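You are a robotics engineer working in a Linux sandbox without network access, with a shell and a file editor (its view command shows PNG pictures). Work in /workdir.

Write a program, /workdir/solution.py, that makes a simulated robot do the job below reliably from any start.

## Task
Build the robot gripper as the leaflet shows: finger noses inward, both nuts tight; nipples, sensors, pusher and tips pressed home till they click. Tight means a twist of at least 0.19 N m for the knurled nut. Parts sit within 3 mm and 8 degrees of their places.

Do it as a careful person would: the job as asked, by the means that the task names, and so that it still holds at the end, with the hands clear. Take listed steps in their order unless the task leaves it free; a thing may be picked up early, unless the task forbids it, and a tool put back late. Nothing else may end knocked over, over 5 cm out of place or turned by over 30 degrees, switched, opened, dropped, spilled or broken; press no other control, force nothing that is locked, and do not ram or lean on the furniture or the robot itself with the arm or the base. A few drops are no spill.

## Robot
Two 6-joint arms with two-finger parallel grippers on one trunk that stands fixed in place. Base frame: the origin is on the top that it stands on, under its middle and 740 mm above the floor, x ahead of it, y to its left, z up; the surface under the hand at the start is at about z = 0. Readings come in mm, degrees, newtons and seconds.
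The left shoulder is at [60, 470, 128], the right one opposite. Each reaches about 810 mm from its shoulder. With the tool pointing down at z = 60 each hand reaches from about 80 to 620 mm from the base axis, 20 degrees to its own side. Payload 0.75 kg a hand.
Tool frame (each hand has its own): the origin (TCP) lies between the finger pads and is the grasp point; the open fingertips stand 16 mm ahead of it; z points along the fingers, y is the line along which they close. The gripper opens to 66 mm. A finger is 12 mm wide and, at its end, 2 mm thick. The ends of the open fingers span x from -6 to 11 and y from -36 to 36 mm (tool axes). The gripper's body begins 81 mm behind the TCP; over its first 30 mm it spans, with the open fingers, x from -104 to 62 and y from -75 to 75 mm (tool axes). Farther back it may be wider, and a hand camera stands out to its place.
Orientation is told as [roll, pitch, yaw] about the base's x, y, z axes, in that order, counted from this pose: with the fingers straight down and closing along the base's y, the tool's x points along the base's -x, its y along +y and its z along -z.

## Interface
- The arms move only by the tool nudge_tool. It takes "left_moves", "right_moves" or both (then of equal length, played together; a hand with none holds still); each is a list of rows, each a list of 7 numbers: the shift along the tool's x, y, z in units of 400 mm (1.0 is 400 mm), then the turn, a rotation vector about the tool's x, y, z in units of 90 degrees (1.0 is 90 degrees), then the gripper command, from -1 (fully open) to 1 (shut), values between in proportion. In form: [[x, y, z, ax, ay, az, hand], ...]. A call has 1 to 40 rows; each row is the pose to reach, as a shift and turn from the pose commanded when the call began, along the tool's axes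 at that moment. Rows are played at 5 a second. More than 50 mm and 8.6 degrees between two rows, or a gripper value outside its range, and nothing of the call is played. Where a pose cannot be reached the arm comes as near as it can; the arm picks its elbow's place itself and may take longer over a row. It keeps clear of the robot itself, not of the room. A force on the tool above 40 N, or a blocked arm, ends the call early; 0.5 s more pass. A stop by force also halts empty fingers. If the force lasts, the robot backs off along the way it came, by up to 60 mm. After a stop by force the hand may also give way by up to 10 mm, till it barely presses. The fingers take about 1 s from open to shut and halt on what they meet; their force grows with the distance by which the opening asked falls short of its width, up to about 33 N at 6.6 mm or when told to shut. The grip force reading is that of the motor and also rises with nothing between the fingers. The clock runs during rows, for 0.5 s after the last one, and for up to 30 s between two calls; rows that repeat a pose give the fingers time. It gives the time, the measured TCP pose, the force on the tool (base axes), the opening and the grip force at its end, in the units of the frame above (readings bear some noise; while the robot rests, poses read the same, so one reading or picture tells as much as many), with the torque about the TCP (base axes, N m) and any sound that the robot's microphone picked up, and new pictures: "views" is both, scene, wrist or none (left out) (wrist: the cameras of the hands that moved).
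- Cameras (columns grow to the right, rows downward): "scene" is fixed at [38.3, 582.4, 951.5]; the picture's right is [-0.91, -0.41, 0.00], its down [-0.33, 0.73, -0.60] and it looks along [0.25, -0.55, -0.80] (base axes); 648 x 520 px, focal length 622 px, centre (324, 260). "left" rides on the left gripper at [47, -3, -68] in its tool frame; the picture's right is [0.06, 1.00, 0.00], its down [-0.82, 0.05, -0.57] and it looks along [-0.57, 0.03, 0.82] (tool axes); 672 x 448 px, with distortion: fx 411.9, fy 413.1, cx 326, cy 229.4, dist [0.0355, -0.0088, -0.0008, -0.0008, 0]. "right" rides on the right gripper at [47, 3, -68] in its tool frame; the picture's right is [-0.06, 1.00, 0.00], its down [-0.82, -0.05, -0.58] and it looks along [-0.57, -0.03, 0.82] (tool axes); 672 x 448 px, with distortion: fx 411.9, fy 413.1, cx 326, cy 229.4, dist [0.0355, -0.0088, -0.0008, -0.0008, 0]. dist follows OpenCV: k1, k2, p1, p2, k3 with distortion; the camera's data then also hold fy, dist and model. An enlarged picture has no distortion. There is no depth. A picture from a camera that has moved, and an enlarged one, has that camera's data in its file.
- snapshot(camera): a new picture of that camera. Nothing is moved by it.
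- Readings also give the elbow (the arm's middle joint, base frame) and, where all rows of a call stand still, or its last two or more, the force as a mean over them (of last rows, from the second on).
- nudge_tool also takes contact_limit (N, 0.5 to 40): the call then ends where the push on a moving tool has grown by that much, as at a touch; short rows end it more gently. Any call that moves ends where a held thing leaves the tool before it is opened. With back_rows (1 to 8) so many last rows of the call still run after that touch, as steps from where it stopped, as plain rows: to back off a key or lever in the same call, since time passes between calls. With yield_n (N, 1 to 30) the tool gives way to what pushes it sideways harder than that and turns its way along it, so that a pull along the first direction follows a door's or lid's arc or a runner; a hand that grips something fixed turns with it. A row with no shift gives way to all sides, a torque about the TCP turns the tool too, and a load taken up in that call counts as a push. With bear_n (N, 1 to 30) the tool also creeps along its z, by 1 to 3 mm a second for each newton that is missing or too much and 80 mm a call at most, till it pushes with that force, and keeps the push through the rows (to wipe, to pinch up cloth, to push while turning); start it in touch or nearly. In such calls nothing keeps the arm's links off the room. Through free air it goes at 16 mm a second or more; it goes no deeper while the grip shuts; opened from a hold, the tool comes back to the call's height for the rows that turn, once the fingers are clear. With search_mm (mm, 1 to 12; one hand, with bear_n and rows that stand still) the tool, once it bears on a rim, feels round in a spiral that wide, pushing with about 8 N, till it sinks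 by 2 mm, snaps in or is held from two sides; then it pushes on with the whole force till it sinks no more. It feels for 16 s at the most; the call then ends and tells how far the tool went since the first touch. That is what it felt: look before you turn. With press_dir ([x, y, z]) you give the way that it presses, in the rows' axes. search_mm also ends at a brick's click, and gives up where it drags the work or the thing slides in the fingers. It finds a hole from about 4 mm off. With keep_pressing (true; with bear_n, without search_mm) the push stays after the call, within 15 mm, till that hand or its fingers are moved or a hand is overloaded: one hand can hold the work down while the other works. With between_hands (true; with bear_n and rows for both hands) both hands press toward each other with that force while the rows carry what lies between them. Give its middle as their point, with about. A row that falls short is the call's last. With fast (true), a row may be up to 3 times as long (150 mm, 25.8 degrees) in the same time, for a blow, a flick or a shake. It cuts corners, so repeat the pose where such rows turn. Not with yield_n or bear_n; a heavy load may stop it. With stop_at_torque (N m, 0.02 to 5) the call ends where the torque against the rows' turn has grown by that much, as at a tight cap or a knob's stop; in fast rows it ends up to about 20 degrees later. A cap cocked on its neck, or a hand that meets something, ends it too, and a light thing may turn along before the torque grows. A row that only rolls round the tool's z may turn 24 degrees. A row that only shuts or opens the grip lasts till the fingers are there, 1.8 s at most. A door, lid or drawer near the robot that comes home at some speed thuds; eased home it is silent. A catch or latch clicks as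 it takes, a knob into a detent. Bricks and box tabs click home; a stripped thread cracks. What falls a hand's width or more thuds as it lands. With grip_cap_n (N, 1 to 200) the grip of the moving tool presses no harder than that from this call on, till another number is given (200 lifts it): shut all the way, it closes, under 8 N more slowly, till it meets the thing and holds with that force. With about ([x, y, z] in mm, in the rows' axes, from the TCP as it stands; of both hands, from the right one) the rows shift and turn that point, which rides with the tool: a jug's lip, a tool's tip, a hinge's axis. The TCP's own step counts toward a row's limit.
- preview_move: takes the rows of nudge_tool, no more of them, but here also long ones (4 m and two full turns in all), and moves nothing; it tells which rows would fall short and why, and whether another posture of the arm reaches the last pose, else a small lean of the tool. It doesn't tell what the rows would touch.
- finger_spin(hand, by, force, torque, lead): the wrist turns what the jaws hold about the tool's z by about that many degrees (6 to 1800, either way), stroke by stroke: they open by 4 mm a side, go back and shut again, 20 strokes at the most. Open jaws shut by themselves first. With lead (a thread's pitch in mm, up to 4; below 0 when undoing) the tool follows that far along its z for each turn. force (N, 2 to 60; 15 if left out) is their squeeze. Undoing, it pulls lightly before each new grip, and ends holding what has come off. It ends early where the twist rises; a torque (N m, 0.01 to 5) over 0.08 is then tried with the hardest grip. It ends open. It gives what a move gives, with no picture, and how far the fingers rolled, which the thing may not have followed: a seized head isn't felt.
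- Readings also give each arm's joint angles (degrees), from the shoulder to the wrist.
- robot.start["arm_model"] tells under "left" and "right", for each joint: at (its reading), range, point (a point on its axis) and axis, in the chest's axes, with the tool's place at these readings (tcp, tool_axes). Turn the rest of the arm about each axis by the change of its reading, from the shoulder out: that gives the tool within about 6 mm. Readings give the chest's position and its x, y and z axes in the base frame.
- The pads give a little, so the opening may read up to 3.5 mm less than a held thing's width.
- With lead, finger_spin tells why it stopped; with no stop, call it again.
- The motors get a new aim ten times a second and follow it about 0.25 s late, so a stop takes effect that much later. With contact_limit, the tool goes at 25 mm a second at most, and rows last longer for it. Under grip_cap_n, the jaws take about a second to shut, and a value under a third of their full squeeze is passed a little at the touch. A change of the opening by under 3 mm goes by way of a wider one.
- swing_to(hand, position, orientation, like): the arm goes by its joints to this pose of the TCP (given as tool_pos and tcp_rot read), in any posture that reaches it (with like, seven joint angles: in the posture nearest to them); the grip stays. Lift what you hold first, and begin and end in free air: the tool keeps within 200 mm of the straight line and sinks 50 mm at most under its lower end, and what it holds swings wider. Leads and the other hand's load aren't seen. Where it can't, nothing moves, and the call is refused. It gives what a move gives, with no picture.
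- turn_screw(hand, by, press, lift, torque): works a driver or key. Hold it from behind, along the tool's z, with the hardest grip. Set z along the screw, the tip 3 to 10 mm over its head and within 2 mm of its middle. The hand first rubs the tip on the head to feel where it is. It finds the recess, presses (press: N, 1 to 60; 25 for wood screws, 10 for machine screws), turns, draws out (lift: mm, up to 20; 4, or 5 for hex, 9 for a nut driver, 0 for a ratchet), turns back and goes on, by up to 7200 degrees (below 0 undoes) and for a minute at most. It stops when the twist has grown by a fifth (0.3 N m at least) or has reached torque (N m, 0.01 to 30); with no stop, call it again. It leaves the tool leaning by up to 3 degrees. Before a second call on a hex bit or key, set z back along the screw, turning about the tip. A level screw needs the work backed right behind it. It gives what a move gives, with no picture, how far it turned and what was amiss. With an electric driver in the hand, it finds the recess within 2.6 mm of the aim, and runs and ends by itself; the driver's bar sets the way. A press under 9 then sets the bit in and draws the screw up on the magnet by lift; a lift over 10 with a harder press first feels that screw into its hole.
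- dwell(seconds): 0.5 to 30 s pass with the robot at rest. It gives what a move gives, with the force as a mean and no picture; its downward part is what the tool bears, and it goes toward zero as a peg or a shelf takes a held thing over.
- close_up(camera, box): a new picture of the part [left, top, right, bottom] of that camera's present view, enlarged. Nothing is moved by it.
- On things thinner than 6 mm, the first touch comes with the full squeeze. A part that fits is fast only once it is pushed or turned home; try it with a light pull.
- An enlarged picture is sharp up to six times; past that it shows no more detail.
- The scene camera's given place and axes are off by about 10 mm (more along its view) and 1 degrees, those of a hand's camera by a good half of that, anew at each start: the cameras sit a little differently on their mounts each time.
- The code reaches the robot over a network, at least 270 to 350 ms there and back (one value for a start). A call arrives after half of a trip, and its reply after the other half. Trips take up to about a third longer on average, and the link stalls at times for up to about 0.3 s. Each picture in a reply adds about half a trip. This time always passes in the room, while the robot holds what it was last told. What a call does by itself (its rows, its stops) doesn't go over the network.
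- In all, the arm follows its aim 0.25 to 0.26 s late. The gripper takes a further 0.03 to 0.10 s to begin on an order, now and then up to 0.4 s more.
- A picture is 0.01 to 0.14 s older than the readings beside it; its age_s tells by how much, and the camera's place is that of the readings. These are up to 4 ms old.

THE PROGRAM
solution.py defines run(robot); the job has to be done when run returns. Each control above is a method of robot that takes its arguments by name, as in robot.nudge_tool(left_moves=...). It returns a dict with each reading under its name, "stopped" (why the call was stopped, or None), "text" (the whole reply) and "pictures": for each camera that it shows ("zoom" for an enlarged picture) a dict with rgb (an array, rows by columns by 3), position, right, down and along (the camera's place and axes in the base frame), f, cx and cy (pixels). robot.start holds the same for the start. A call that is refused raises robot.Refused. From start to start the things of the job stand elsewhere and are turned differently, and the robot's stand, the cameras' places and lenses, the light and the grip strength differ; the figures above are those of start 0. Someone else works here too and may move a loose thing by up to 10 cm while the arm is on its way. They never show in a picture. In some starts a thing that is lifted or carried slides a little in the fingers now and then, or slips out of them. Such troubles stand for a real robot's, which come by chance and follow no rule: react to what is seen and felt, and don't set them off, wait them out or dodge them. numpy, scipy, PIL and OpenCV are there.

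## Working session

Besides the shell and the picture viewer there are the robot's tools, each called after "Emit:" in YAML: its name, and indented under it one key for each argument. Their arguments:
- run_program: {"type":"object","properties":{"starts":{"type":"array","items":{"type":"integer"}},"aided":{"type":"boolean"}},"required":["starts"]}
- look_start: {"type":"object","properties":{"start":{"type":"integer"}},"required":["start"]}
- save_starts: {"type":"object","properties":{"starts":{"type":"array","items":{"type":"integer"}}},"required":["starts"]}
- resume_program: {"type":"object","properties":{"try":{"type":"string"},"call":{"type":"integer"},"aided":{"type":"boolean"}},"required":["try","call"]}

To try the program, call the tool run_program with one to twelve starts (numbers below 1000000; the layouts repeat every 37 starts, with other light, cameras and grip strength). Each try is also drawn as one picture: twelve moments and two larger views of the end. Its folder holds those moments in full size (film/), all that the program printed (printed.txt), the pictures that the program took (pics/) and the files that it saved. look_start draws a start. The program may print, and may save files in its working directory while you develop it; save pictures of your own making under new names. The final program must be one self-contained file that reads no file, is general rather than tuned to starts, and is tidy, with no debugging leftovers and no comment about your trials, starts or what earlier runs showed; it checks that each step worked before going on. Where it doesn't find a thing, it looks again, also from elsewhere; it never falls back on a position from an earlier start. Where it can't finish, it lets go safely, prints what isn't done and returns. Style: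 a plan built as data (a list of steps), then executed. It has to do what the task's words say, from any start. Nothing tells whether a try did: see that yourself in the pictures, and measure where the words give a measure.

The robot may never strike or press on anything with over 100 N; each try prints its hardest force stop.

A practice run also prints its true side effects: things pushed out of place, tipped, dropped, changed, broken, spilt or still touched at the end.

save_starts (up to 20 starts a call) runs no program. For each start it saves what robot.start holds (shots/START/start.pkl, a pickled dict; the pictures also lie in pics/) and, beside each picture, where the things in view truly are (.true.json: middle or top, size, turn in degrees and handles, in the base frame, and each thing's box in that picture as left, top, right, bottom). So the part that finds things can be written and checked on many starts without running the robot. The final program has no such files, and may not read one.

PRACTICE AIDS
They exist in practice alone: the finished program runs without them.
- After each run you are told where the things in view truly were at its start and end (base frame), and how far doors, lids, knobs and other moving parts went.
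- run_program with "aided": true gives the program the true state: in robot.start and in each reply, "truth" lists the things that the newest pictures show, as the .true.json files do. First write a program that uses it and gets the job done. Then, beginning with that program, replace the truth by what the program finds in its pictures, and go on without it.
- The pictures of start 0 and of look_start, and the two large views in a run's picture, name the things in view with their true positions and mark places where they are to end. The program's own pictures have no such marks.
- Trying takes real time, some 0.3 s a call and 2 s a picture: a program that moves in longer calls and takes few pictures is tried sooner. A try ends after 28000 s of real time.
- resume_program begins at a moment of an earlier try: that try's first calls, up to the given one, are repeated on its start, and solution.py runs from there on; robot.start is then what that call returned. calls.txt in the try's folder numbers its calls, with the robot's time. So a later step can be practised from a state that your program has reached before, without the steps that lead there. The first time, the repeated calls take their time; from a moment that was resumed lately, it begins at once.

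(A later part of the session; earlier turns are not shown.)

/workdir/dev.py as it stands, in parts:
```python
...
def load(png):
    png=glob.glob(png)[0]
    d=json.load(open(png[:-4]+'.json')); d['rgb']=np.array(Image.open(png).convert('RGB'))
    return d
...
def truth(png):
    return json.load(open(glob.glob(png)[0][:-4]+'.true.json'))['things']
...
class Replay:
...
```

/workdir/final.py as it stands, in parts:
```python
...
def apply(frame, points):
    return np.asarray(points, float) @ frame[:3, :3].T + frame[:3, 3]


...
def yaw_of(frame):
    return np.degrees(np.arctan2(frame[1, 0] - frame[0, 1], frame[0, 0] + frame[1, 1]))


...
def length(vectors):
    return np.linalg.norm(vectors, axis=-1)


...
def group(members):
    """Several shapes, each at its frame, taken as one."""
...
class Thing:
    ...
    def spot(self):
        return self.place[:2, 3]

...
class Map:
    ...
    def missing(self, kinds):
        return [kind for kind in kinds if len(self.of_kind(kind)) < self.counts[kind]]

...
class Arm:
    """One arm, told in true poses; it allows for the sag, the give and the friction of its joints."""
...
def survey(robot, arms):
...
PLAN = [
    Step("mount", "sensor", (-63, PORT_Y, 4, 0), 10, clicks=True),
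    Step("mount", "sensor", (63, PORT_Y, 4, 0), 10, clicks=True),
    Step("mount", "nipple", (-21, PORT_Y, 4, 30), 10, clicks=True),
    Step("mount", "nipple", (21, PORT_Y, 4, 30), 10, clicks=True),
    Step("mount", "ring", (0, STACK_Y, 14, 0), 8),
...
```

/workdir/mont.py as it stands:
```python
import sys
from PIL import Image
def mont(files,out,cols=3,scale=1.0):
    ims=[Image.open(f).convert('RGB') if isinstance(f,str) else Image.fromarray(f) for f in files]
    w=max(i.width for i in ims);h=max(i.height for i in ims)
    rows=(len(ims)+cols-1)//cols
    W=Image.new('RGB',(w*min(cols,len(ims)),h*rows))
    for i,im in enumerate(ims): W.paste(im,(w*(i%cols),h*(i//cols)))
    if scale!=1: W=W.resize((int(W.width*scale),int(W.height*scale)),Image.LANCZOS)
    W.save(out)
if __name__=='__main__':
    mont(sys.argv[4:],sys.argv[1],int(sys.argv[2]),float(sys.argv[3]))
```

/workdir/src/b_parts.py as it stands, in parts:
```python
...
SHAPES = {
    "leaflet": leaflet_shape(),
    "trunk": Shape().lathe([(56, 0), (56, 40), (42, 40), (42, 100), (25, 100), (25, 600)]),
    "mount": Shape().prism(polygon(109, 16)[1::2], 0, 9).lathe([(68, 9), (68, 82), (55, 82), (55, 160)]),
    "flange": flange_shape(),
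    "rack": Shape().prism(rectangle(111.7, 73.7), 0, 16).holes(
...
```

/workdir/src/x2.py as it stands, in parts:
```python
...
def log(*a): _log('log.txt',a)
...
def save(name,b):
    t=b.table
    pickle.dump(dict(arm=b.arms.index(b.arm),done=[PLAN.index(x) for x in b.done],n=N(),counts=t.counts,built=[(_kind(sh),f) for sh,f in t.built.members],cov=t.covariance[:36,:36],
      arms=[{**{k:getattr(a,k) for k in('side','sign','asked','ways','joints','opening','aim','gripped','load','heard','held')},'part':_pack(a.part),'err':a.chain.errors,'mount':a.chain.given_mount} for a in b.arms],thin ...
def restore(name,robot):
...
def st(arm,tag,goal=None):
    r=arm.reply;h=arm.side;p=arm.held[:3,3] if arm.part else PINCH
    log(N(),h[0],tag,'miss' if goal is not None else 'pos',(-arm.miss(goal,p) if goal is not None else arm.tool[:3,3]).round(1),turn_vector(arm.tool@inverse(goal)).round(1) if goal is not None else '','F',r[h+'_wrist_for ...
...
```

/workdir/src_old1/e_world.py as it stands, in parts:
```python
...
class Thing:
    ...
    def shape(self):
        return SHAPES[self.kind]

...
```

```bash
cd /workdir && cat src/c_view.py; cat ed.py mk.sh rep.sh mc.py; ls runs | tail -30; df -h /workdir | tail -1
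```

```text
# ---------------------------------------------------------------- pictures

def camera_pose(data):
    axes = Rotation.from_matrix(np.transpose([data["right"], data["down"], data["along"]]))
    return pose(data["position"], axes.as_matrix())


class Picture:
    """One picture with its lens; all points are in the camera's frame."""

    def __init__(self, data):
        self.focal = np.array([data["f"], data.get("fy", data["f"])], float)
        self.centre = np.array([data["cx"], data["cy"]], float) - 0.5
        self.dist = np.array(data.get("dist", np.zeros(5)), float)
        self._fine = cv2.GaussianBlur(np.asarray(data["rgb"]).astype(np.uint16) * 256, (7, 7), 0.7)
        self.size = np.array(self._fine.shape[1::-1])
        steps = length(self.smooth[::3, 2:] - self.smooth[::3, :-2]) / 2
        self.grain = float(np.median(steps)) + 0.35
        self.blocked = np.zeros(self.size[::-1], bool)
        self._ridges = {}

    @property
    def smooth(self):
        return self._fine / np.float32(256)

    def _bend(self, flat):
        k1, k2, p1, p2 = self.dist[:4]
        x, y = flat[..., 0], flat[..., 1]
        r2 = np.minimum(x * x + y * y, 1.5)
        radial = k1 * r2 + k2 * r2 * r2
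        return np.stack([x * radial + 2 * p1 * x * y + p2 * (r2 + 2 * x * x),
                         y * radial + 2 * p2 * x * y + p1 * (r2 + 2 * y * y)], -1)

    def project(self, points):
        flat = points[..., :2] / np.maximum(points[..., 2:], 1.0)
        return (flat + self._bend(flat.clip(-1.2, 1.2))) * self.focal + self.centre

    def rays(self, pixels):
        bent = (np.asarray(pixels, float) - self.centre) / self.focal
        flat = bent - self._bend(bent - self._bend(bent))
        return np.concatenate([flat, np.ones(flat.shape[:-1] + (1,))], -1)

    def shows(self, pixels, margin=3):
        inside = ((pixels >= margin) & (pixels <= self.size - 1 - margin)).all(-1)
        cells = np.clip(pixels.round().astype(int), 0, self.size - 1)
        return inside & ~self.blocked[cells[..., 1], cells[..., 0]]

    def sample(self, pixels):
        pixels = pixels.astype(np.float32)
        return cv2.remap(self._fine, pixels[..., 0], pixels[..., 1], cv2.INTER_LINEAR,
                         borderMode=cv2.BORDER_REPLICATE) / np.float32(256)

    def colours(self, where):
        return self._fine[where] / np.float32(256)

    def cover(self, placed, grow=0):
        """Which pixels the (shape, frame) pairs cover."""
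        mask = np.zeros(self.size[::-1], np.uint8)
        for shape, frame in placed:
            for solid in shape.solids:
                seen = apply(frame, solid)
                if seen[:, 2].max() > 5:
                    corners = self.project(seen).clip(-3e4, 3e4).round().astype(np.int32)
                    cv2.fillConvexPoly(mask, cv2.convexHull(corners), 1)
        brush = cv2.getStructuringElement(cv2.MORPH_ELLIPSE, (2 * abs(grow) + 1,) * 2)
        return (cv2.dilate if grow > 0 else cv2.erode)(mask, brush) > 0

    def outline(self, shape, frame, others=(), gap=4.0):
        """The shape's visible edge points (own frame), their pixels and their normals there."""
        distance = max(length(apply(frame, shape.middle)), 60)
        points, ways = shape.edges(inverse(frame)[:3, 3], gap * distance / self.focal[0])
        seen = apply(frame, points)
        pixels = self.project(seen)
        along = self.project(seen + 0.1 * ways @ frame[:3, :3].T) - pixels
        keep = self.shows(pixels) & (seen[:, 2] > 15)
        keep &= length(along) > 0.02 * self.focal[0] / np.maximum(seen[:, 2], 15)
        for other, other_frame in [(shape, frame), *others]:
            if keep.any():
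                back = inverse(other_frame)
                keep[keep] = ~other.hides(apply(back, seen[keep]), back[:3, 3])
        return points[keep], pixels[keep], unit(along[keep])[:, ::-1] * (1, -1)

    def find_edges(self, pixels, normals, reach):
        """For each pixel: how far along its normal the likeliest edge lies, and how clear it is."""
        if not len(pixels):
            return np.zeros(0), np.zeros(0)
        steps = np.arange(-np.ceil(reach) - 2, np.ceil(reach) + 2.1, 0.5)
        line = pixels[:, None] + steps[:, None] * normals[:, None]
        aside = normals[:, None, ::-1] * (1.3, -1.3)
        profile = (self.sample(line - aside) + self.sample(line) + self.sample(line + aside)) / 3
        slope = length(profile[:, 4:] - profile[:, :-4] + profile[:, 3:-1] - profile[:, 1:-3]) / 3
        before, middle, after, steps = slope[:, :-2], slope[:, 1:-1], slope[:, 2:], steps[3:-3]
        clear = np.maximum(middle / self.grain - 1.0, 0)
        clear = np.where((middle >= before) & (middle > after), clear / (clear + 2.0), 0)
        best = (clear * np.exp(-(steps / reach) ** 2)).argmax(1)
        pick = np.arange(len(pixels)), best
        bend = np.minimum(before[pick] - 2 * middle[pick] + after[pick], -1e-6)
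        fine = np.clip(0.25 * (before[pick] - after[pick]) / bend, -0.3, 0.3)
        return steps[best] + fine, clear[pick]

    @cached_property
    def gradient(self):
        """How sharp an edge each pixel lies on (in grains), and the angle of its normal."""
        dx = cv2.Sobel(self.smooth, -1, 1, 0, scale=1 / 8)
        dy = cv2.Sobel(self.smooth, -1, 0, 1, scale=1 / 8)
        broad = np.hypot(*(length(cv2.GaussianBlur(d, (0, 0), 4)) for d in (dx, dy)))
        even = cv2.GaussianBlur((dx * dx - dy * dy).sum(2), (0, 0), 0.8)
        odd = cv2.GaussianBlur(2 * (dx * dy).sum(2), (0, 0), 0.8)
        return np.float16([(np.hypot(even, odd) ** 0.5 - broad) / self.grain, np.arctan2(odd, even) / 2])

    def ridges(self, scale):
        """For eight directions, a shrunken map of where an edge of that direction is near."""
        if scale not in self._ridges:
            strength, angle = np.float32(self.gradient)
            clear = np.maximum(strength - 0.8, 0) * ~self.blocked
            clear = clear / (clear + 1.0)
            maps = []
            for index in range(8):
                layer = clear * np.maximum(np.cos(2 * angle - np.float32(index * np.pi / 4)), 0) ** 2
                layer = cv2.GaussianBlur(layer, (0, 0), 0.7)
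                layer = cv2.dilate(layer, np.ones((2 * scale - 1,) * 2))[::scale, ::scale]
                maps.append(cv2.GaussianBlur(layer, (0, 0), 0.7))
            maps = np.array(maps)
            self._ridges[scale] = np.int8((120 * (maps - 0.5 * np.roll(maps, 4, 0))).round())
        return self._ridges[scale]

    def likely_shifts(self, shape, frame, radius, scale=1, others=(), count=3):
        """The best (score, pixel shift) pairs for laying the shape's edges on the picture's."""
        _, pixels, normals = self.outline(shape, frame, others, 2.0 + scale)
        if len(pixels) < 8:
            return []
        skip = len(pixels) // 250 + 1
        pixels, normals = pixels[::skip], normals[::skip]
        span = int(min(radius, 200) / scale) + 1
        cells = (pixels / scale).round().astype(int)
        low, high = cells.min(0) - span, cells.max(0) + span + 1
        maps = self.ridges(scale)
        window = np.zeros((8, *(high - low)[::-1]), np.float32)
        part = maps[:, max(low[1], 0):high[1], max(low[0], 0):high[0]]
        left, top = np.maximum(-low, 0)
        window[:, top:top + part.shape[1], left:left + part.shape[2]] = part
        layers = (np.arctan2(normals[:, 1], normals[:, 0]) * 8 / np.pi).round().astype(int) % 8
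        side = 2 * span + 1
        score = sum(window[layer, y:y + side, x:x + side]
                    for layer, (x, y) in zip(layers, cells - span - low)) / len(cells)
        rows, columns = np.nonzero(score >= cv2.dilate(score, np.ones((5, 5))))
        order = np.argsort(-score[rows, columns])[:count]
        return [(float(score[rows[i], columns[i]]), scale * (np.array([columns[i], rows[i]]) - span))
                for i in order]

    def swung(self, frame, point, shift):
        """The frame turned about the camera so that its point moves by so many pixels."""
        seen = apply(frame, point)
        pixel = self.project(seen).clip(0, self.size)
        return pose(rotation=turn_onto(unit(self.rays(pixel)), unit(self.rays(pixel + shift)))) @ frame

    def match(self, shape, frame, reach, others=(), gap=4.0):
        points, pixels, normals = self.outline(shape, frame, others, gap)
        offsets, clear = self.find_edges(pixels, normals, reach)
        return Match(self, frame, points, pixels + offsets[:, None] * normals, normals, clear)

    def fit(self, shape, frame, slack, reaches=(6, 4, 2.5, 1.5), others=(), anchor=None):
        """Lays the shape on the picture's edges; slack is the covariance of the anchor."""
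        anchor = frame if anchor is None else anchor
        hold = np.linalg.inv(slack)
        for reach in reaches:
            match = self.match(shape, frame, reach, others)
            if len(match.points) < 6:
                break
            for _ in range(3):
                stiffness, pull = match.equations(frame, reach)
                frame = nudged(frame, np.linalg.solve(
                    stiffness + hold, pull - hold @ twist_between(anchor, frame)))
        return self.match(shape, frame, 1.5, others)

    def seek(self, shape, frame, slack, others=(), yaws=None, tries=2):
        """The best match of the shape within three deviations of where it is expected."""
        zoom = self.focal[0] / max(apply(frame, shape.middle)[2], 60)
        radius = 3 * np.sqrt(np.linalg.eigvalsh(slack[:3, :3])[-1]) * zoom
        scale = int(np.clip(min(radius / 12, shape.radius * zoom / 20), 1, 4))
        step = np.degrees((2 + 2 * scale) / (shape.radius * zoom))
        span = min(2.5 * np.sqrt(slack[5, 5]), 180) if yaws is None else yaws / 2
        count = 0 if shape.is_round else round(span / step)
        guesses = []
        for yaw in np.arange(-count, count + 1) * step:
            turned = frame @ flat_pose(0, 0, 0, yaw)
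            guesses += [(score, turned, shift)
                        for score, shift in self.likely_shifts(shape, turned, radius, scale, others, 2)]
        best = self.fit(shape, frame, slack, (3, 2, 1.5), others)
        for _, turned, shift in sorted(guesses, key=lambda guess: -guess[0])[:tries]:
            reaches = (12, 8, 5, 3, 2, 1.5)[4 - scale:]
            match = self.fit(shape, self.swung(turned, shape.middle, shift), slack, reaches, others, turned)
            best = max(best, match, key=lambda option: option.evidence)
        return best


@dataclass
class Match:
    """Edge points of a shape laid at a frame, each paired with an edge of the picture."""
    picture: Picture
    frame: np.ndarray
    points: np.ndarray
    found: np.ndarray
    normals: np.ndarray
    clear: np.ndarray

    def errors(self, frame):
        pixels = self.picture.project(apply(frame, self.points))
        return ((self.found - pixels) * self.normals).sum(1)

    def equations(self, frame, reach):
        """Normal equations for a twist of the shape along its own axes."""
        seen = apply(frame, self.points)
        across = self.normals * self.picture.focal / seen[:, 2:]
        push = np.c_[across, -(across * seen[:, :2]).sum(1) / seen[:, 2]] @ frame[:3, :3]
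        slopes = np.c_[push, np.cross(self.points, push) * RAD]
        errors = self.errors(frame)
        scatter = 0.2 + 0.25 * reach
        weights = self.clear / (1 + (errors / scatter) ** 2) ** 1.5 / (1.5 * scatter) ** 2
        return slopes.T @ (slopes * weights[:, None]), slopes.T @ (weights * errors)

    def sighting(self):
        """The frame that the picture alone tells, and how firmly it tells each of six ways."""
        stiffness, pull = self.equations(self.frame, 1.5)
        return nudged(self.frame, np.linalg.solve(stiffness + 0.1 * np.eye(6), pull)), stiffness

    @cached_property
    def scores(self):
        near = np.exp(-0.5 * (self.errors(self.frame) / 0.9) ** 2)
        return np.minimum(self.clear / 0.35, 1) * near

    @property
    def quality(self):
        """The share of the expected edges that the picture bears out."""
        return float(np.mean(self.scores)) if len(self.points) >= 6 else 0.0

    @property
    def weakest(self):
        """That share among the edges of the direction that fits worst."""
        weights = (self.normals @ polygon(1, 12)[:6].T) ** 4
        return float(np.min((self.scores @ weights + 4 * self.quality) / (weights.sum(0) + 4)))

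    @property
    def evidence(self):
        return (self.quality - 0.4) * np.sqrt(len(self.points))

class F:
    def __init__(s,n):
        import glob;s.p=glob.glob(f'/workdir/src/{n}*.py')[0];s.s=open(s.p).read()
    def __enter__(s): return s
    def __exit__(s,e,*a):
        if not e: open(s.p,'w').write(s.s)
    def sub(s,a,b,n=1):
        assert a in s.s,a
        s.s=s.s.replace(a,b) if n==0 else s.s.replace(a,b,n)
    def between(s,a,b,new):
        i=s.s.index(a);j=s.s.index(b,i) if b else len(s.s);s.s=s.s[:i]+new+s.s[j:]
#!/bin/bash
cd /workdir; cat src/[a-w]_*.py src/x2.py "$@" > solution.py
#!/bin/bash
for d in /workdir/runs/$1_start*; do echo "-- $(basename $d) $(grep '=== STEP' $d/log.txt | tail -1 | cut -d' ' -f8-)"; grep -h "^!!\|HEARD\|NOT SEATED\|AGAIN\|LOOSE\|REFUSED\|FAILED\|ALL DONE\|CRASH\|missing \['" $d/log.txt | cut -c1-${2:-110} | head -${3:-14}; done
from dev import *
import random,time
log=lambda *a:0
seed=int(sys.argv[1]);random.seed(seed);rng=np.random.default_rng(seed)
def held_off(s,t):
    hand=apply(t,(0,0,-50))[:2]
    return length(hand)<100 or length(hand-s.chain.shoulder[:2])<148
Arm.is_held_off=held_off
files=[f for r in ('037','045','046') for f in glob.glob(f'runs/{r}_*/s*.pkl')]
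res=[]
for it in range(int(sys.argv[2])):
    f=random.choice(files);b=restore(f,None)
    step=next((s for s in PLAN if s not in b.done),None)
    if not step or step.action!='mount' or not b.table.of_kind(step.kind) or not b.table.of_kind('flange'): continue
    th=random.choice(b.table.of_kind(step.kind));b.table.things.remove(th)
    for _ in range(50):
        sh=SHAPES[th.kind] if th.kind in LARGE or rng.random()<0.35 else random.choice(rests(th.kind))
        a=rng.random()*6.28;p=th.spot+rng.uniform(10,90)*np.array([np.cos(a),np.sin(a)])
        new=Thing(th.kind,flat_pose(*p,0,rng.uniform(-180,180) if th.kind not in LARGE else yaw_of(th.place)+rng.uniform(-20,20)),sh)
        if gap_between(sh,new.place,b.table.everything)>1: break
    else: continue
    b.table.things.append(new);seats=alike(Thing(step.kind,b.stack.place@flat_pose(*step.seat)));t=time.time();trail=[];ok=False
    g0=gap_between(sh,new.place,[x for x in b.table.everything if x is not new]);first=new
    for n in range(8):
        pl=Planner(b.table,new)
        c=pl.toward_seat(b.arms,seats,step.depth+12) if new.shape is SHAPES[new.kind] else pl.toward_upright(b.arms)
        trail.append((round(lean_of(new.body)),*new.spot.round()))
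        if not c: break
        if c.goal in seats: ok=True;break
        b.table.things.remove(new);new=c.goal
        if lean_of(new.body)<35: new=Thing(new.kind,flat_pose(*new.spot,0,yaw_of(new.body)))
        b.table.things.append(new)
    near=min((x for x in b.table.everything if x is not new),key=lambda x:gap_between(sh,first.place,[x])).kind
    print('OK ' if ok else 'BAD',th.kind,len(trail),trail[:3],'gap',round(g0),near,round(time.time()-t),f,flush=True)
045_start10
045_start11
045_start12
045_start13
045_start19
045_start5
045_start7
045_start8
046_start1
046_start11
046_start14
046_start15
046_start16
046_start17
046_start18
046_start6
046_start7
047_start17
048_start17
049_start15
050_start20
050_start21
050_start22
050_start23
050_start24
050_start25
050_start26
050_start45
050_start50
050_start54
/dev/vda        252G  9.4G   72G  12% /
```

```bash
cd /workdir && cat > /tmp/t25.py <<'E'
from dev import *
import dev
og=gap_between
def gb(shape,place,things):
    g=og(shape,place,things)
    if shape is SHAPES['cover']: print('gap',place[:2,3],round(yaw_of(place)),g,[(t.kind,round(og(shape,place,[t])),t.spot.round()) for t in things if og(shape,place,[t])<10])
    return g
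dev.gap_between=gb
r=Replay('050_start25',25)
arms=[Arm(r,'left'),Arm(r,'right')]
t=survey(r,arms)
print(t.missing(t.counts),t.fixtures[-1].spot,yaw_of(t.fixtures[-1].place))
for x in truth('shots/25/pics/000_scene.png'): 
    if 'leaf' in x['name'] or 'cover' in x['name']: print(x)
E
PYTHONPATH=. python3 /tmp/t25.py
```

```text
Traceback (most recent call last):
  File "/tmp/t25.py", line 1, in <module>
    from dev import *
  File "/workdir/dev.py", line 3, in <module>
    for f in sorted(glob.glob('/workdir/src/[a-w]_*.py')): exec(compile(open(f).read(),f,'exec'))
                                                           ~~~~^^^^^^^^^^^^^^^^^^^^^^^^^^^^^^^^^^
  File "/workdir/src/a_geom.py", line 10, in <module>
    import cv2
ModuleNotFoundError: No module named 'cv2'
```

```bash
cd /workdir && echo $PYTHONPATH; cp /tmp/t25.py q.py; time python3 q.py
```

```text
gap [464.33 205.8 ] -84 -8.7 [('leaflet', -9, array([460., -49.]))]
gap [465.27 207.86] -84 -8.7 [('leaflet', -9, array([460., -49.]))]
gap [464.92 208.12] -84 -8.7 [('leaflet', -9, array([460., -49.]))]
gap [464.96 209.17] -84 -8.7 [('leaflet', -9, array([460., -49.]))]
gap [460.71 200.33] -85 -8.7 [('leaflet', -9, array([460., -49.]))]
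gap [461.01 201.1 ] -85 -8.7 [('leaflet', -9, array([460., -49.]))]
gap [461.03 201.22] -85 -8.7 [('leaflet', -9, array([460., -49.]))]
gap [461.76 201.78] -85 -8.7 [('leaflet', -9, array([460., -49.]))]
['cover'] [494.14 -51.37] -4.2915049706685915
{'name': 'black cover plate', 'centre': [461.0, 208.0, 5.0], 'size': [172.0, 46.0, 9.0], 'yaw': 96.0, 'tilt': 0, 'foot_top_z': [0.0, 9.0], 'box': [284, 229, 347, 260]}
real	0m45.180s
user	0m44.968s
sys	0m0.436s
```

```bash
cd /workdir && cat >> dev.py <<'E'
def top(b,extra=(),k=0.8):
    im=np.full((int(800*k),int(1200*k),3),255,np.uint8)
    P=lambda p:np.int32(np.c_[(600-np.atleast_2d(p)[:,1])*k,(700-np.atleast_2d(p)[:,0])*k])
    for a in b.arms:
        for r in (580,): cv2.circle(im,tuple(P(a.chain.shoulder)[0].tolist()),int(r*k),(200,200,255),1)
    for t in list(b.table.everything)+list(extra):
        for s in t.shape.solids: cv2.polylines(im,[cv2.convexHull(P(apply(t.place,s)))],True,(255,0,0) if any(t is e for e in extra) else (0,0,0),1)
        cv2.putText(im,t.kind,tuple((P(t.spot)[0]+(8,-8)).tolist()),0,0.4,(0,120,0),1)
    return im
E
cat > q.py <<'E'
from dev import *
F=pickle.load(open('firsts.pkl','rb'));print(sorted(F))
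ims=[top(restore(F[i],None)) for i in (23,24,25,12)]
Image.fromarray(np.vstack([np.hstack(ims[:2]),np.hstack(ims[2:])])).save('/tmp/a.png')
for i in sorted(F):
    b=restore(F[i],None);s=b.stack
    d=[min(length(apply(s.place,st.seat[:3])[:2]-a.chain.shoulder[:2]) for a in b.arms) for st in PLAN]
    print(i,s.spot.round(),round(yaw_of(s.place)),np.round(d).astype(int)[[0,1,2,3,4,14,16]],b.table.fixtures[-1].spot.round())
E
python3 q.py
```

```text
[0, 1, 2, 3, 4, 5, 6, 7, 8, 9, 10, 11, 12, 13, 14, 15, 16, 17, 18, 19, 20, 21, 22, 23, 24, 25, 26]
0 [289. -18.] -85 [469 436 509 472 518 480 459] [520. -43.]
1 [361. 145.] -81 [373 482 408 445 455 398 517] [558. 190.]
2 [349. 141.] -69 [367 488 407 448 446 379 515] [550. 113.]
3 [336. 101.] -100 [396 486 424 454 478 432 529] [556.  37.]
4 [384. 131.] -69 [399 517 438 477 478 413 546] [507.  48.]
5 [202.  65.] 138 [473 359 434 396 440 503 378] [517.  38.]
6 [310.  84.] -16 [438 528 466 496 445 390 505] [507. 143.]
7 [202. -85.] 125 [407 474 426 448 392 353 441] [531. -71.]
8 [350. 151.] 144 [488 363 447 405 436 508 365] [554. 109.]
9 [243.  50.] -2 [465 516 479 496 438 410 476] [506.  42.]
10 [197.  43.] -13 [450 505 467 487 430 396 473] [487.  25.]
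11 [343. 123.] -90 [379 481 411 446 462 409 520] [555. 210.]
12 [324.  13.] -20 [505 533 516 523 514 458 574] [563. 108.]
13 [304.  90.] -100 [384 480 414 447 467 418 522] [499.  89.]
14 [377. 102.] -43 [429 553 470 511 484 410 558] [568. 164.]
15 [241.  36.] 6 [483 523 496 508 450 433 478] [503. -17.]
16 [254. 160.] 111 [434 313 394 353 363 436 289] [554.  97.]
17 [273.  14.] 50 [460 510 500 524 483 466 456] [544.  -9.]
18 [306.   0.] -92 [460 460 497 498 540 480 476] [560.  -8.]
19 [251.  94.] -92 [351 465 388 426 433 371 497] [474. 110.]
20 [361. 111.] -92 [401 498 431 464 484 434 539] [560. 102.]
21 [363. 119.] -86 [394 499 428 463 477 422 537] [526. 241.]
22 [288.  24.] -82 [431 473 471 509 509 441 497] [521.  68.]
23 [342. -86.] 171 [536 481 515 496 457 497 427] [489. -96.]
24 [386.   5.] -11 [524 576 539 556 553 501 610] [554.  41.]
25 [255. 165.] -178 [374 304 347 324 381 422 351] [494. -51.]
26 [347.  98.] -98 [403 495 432 463 486 439 538] [549. 176.]
```

View /tmp/a.png

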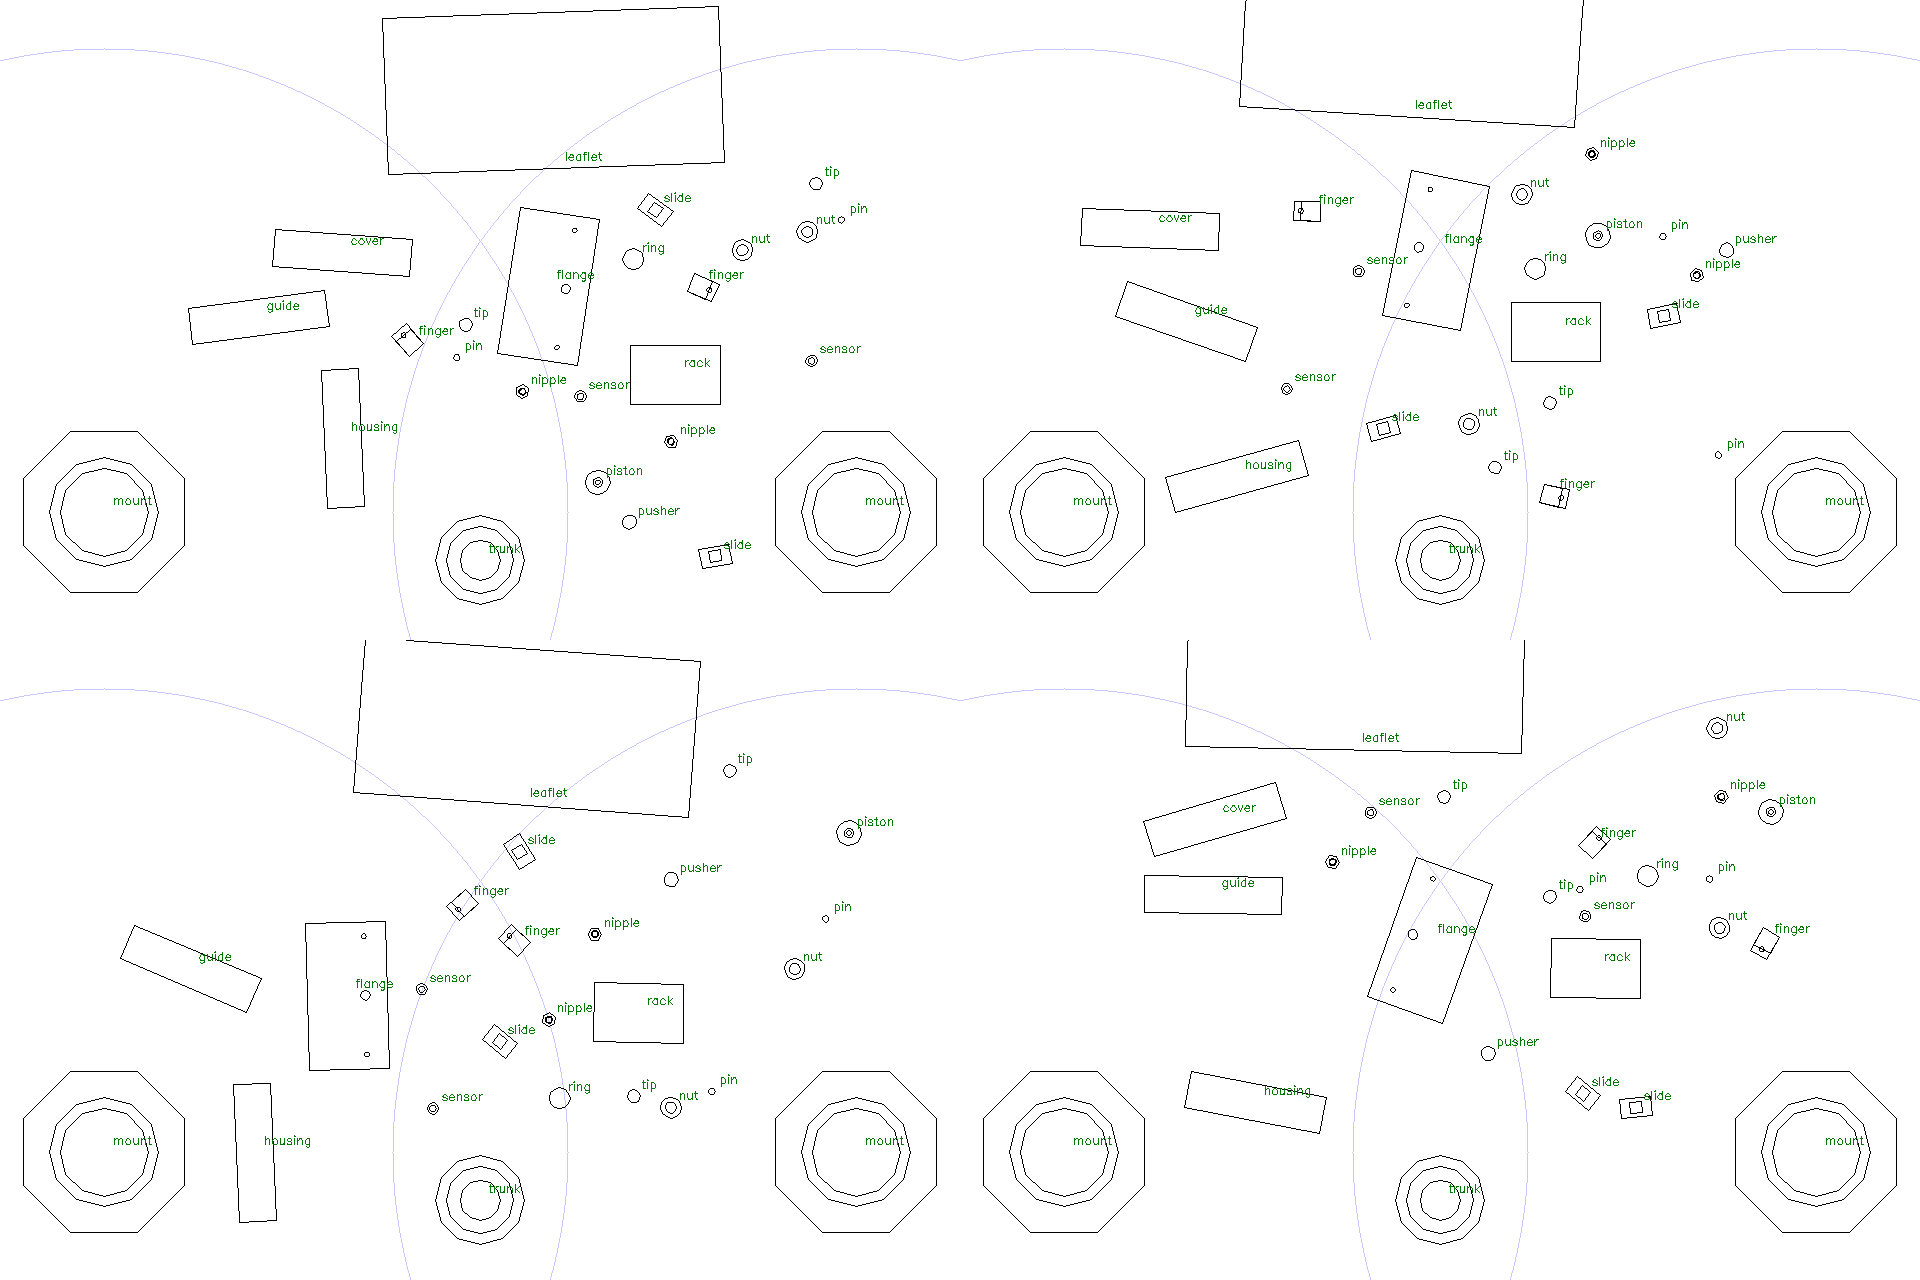

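```bash
cd /workdir; grep -l "flange is not" runs/0[3-5]*/log.txt; cat > q.py <<'E'
import glob,re,numpy as np
for f in sorted(glob.glob('runs/0[345][0567]_*/log.txt')):
    L=[re.search(r'flange \[(.*?)\] (\S+)',l) for l in open(f) if 'TRUE' in l]
    if len(L)<10: continue
    P=np.array([[*map(float,m.group(1).split(',')),float(m.group(2))] for m in L])
    def far(p):
        c,s=np.cos(np.radians(p[3])),np.sin(np.radians(p[3]))
        return max(min(np.hypot(p[0]+c*x-s*22-60,p[1]+s*x+c*22-y) for y in(470,-470)) for x in(74,-74))
    j=np.linalg.norm(np.diff(P[:,:2],axis=0),axis=1)
    print(f[5:-8],P[0][[0,1,3]],(P[-1]-P[0])[[0,1,3]],'jump',j.max().round(),j.argmax(),'far',round(far(P[0])),round(far(P[min(14,len(P)-1)])),round(far(P[-1])))
E
python3 q.py
```

```text
runs/034_start10/log.txt
runs/045_start12/log.txt
runs/049_start15/log.txt
037_start0 [291. -17. -85.] [-5. -4. -3.] jump 6.0 12 far 480 483 483
037_start2 [345. 143. -68.] [-2.  2.  0.] jump 1.0 12 far 511 509 508
037_start3 [ 338.   98. -101.] [-3.  3.  1.] jump 4.0 12 far 532 528 528
037_start4 [384. 128. -70.] [-5.  4. -1.] jump 5.0 15 far 548 546 541
037_start5 [194.  63. 137.] [ 0.  2. -1.] jump 2.0 12 far 498 498 498
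037_start9 [246.  50.  -2.] [-1.  5.  1.] jump 5.0 12 far 478 472 472
045_start10 [197.  44. -12.] [-2.  5. -3.] jump 6.0 12 far 471 470 470
045_start12 [324.  13. -19.] [-4. 15.  4.] jump 15.0 12 far 573 554 554
045_start13 [ 303.   87. -101.] [-5.  6. -1.] jump 6.0 15 far 524 522 515
045_start19 [248.  96. -92.] [-4.  5.  1.] jump 6.0 12 far 494 488 488
045_start5 [195.  63. 137.] [-1.  5. -1.] jump 3.0 12 far 498 500 500
045_start8 [345. 155. 144.] [-5.  8. -1.] jump 6.0 13 far 502 495 492
046_start1 [364. 141. -81.] [-9.  5.  1.] jump 10.0 12 far 522 513 513
046_start11 [347. 121. -90.] [-10.   6.  -3.] jump 12.0 12 far 524 512 512
046_start14 [376. 104. -43.] [-6.  9.  3.] jump 9.0 15 far 556 555 543
046_start15 [243.  39.   6.] [-5.  9. -1.] jump 11.0 12 far 475 466 466
046_start16 [255. 161. 111.] [-5.  8. -1.] jump 9.0 12 far 435 425 425
046_start18 [303.  -1. -93.] [-8. -3. -2.] jump 8.0 15 far 481 476 481
046_start6 [309.  81. -17.] [-3.  3.  0.] jump 2.0 13 far 508 507 504
046_start7 [201. -86. 124.] [-2. -4.  0.] jump 4.0 12 far 441 436 436
050_start20 [364. 112. -92.] [-5.  4.  0.] jump 7.0 12 far 540 534 534
050_start21 [359. 124. -85.] [-2.  3.  0.] jump 4.0 12 far 531 527 527
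050_start22 [289.  24. -82.] [-3.  1.  0.] jump 2.0 12 far 498 497 497
050_start24 [392.   6. -11.] [0. 0. 0.] jump 0.0 0 far 613 613 613
050_start26 [352.  97. -98.] [-8.  7. -1.] jump 10.0 12 far 542 531 531
050_start45 [345. 155. 144.] [-9. 12. -1.] jump 15.0 12 far 502 487 487
050_start50 [ 303.   87. -101.] [-7.  8. -1.] jump 8.0 15 far 524 522 513
050_start54 [277.  15.  50.] [-1.  1.  1.] jump 2.0 15 far 468 467 468
```

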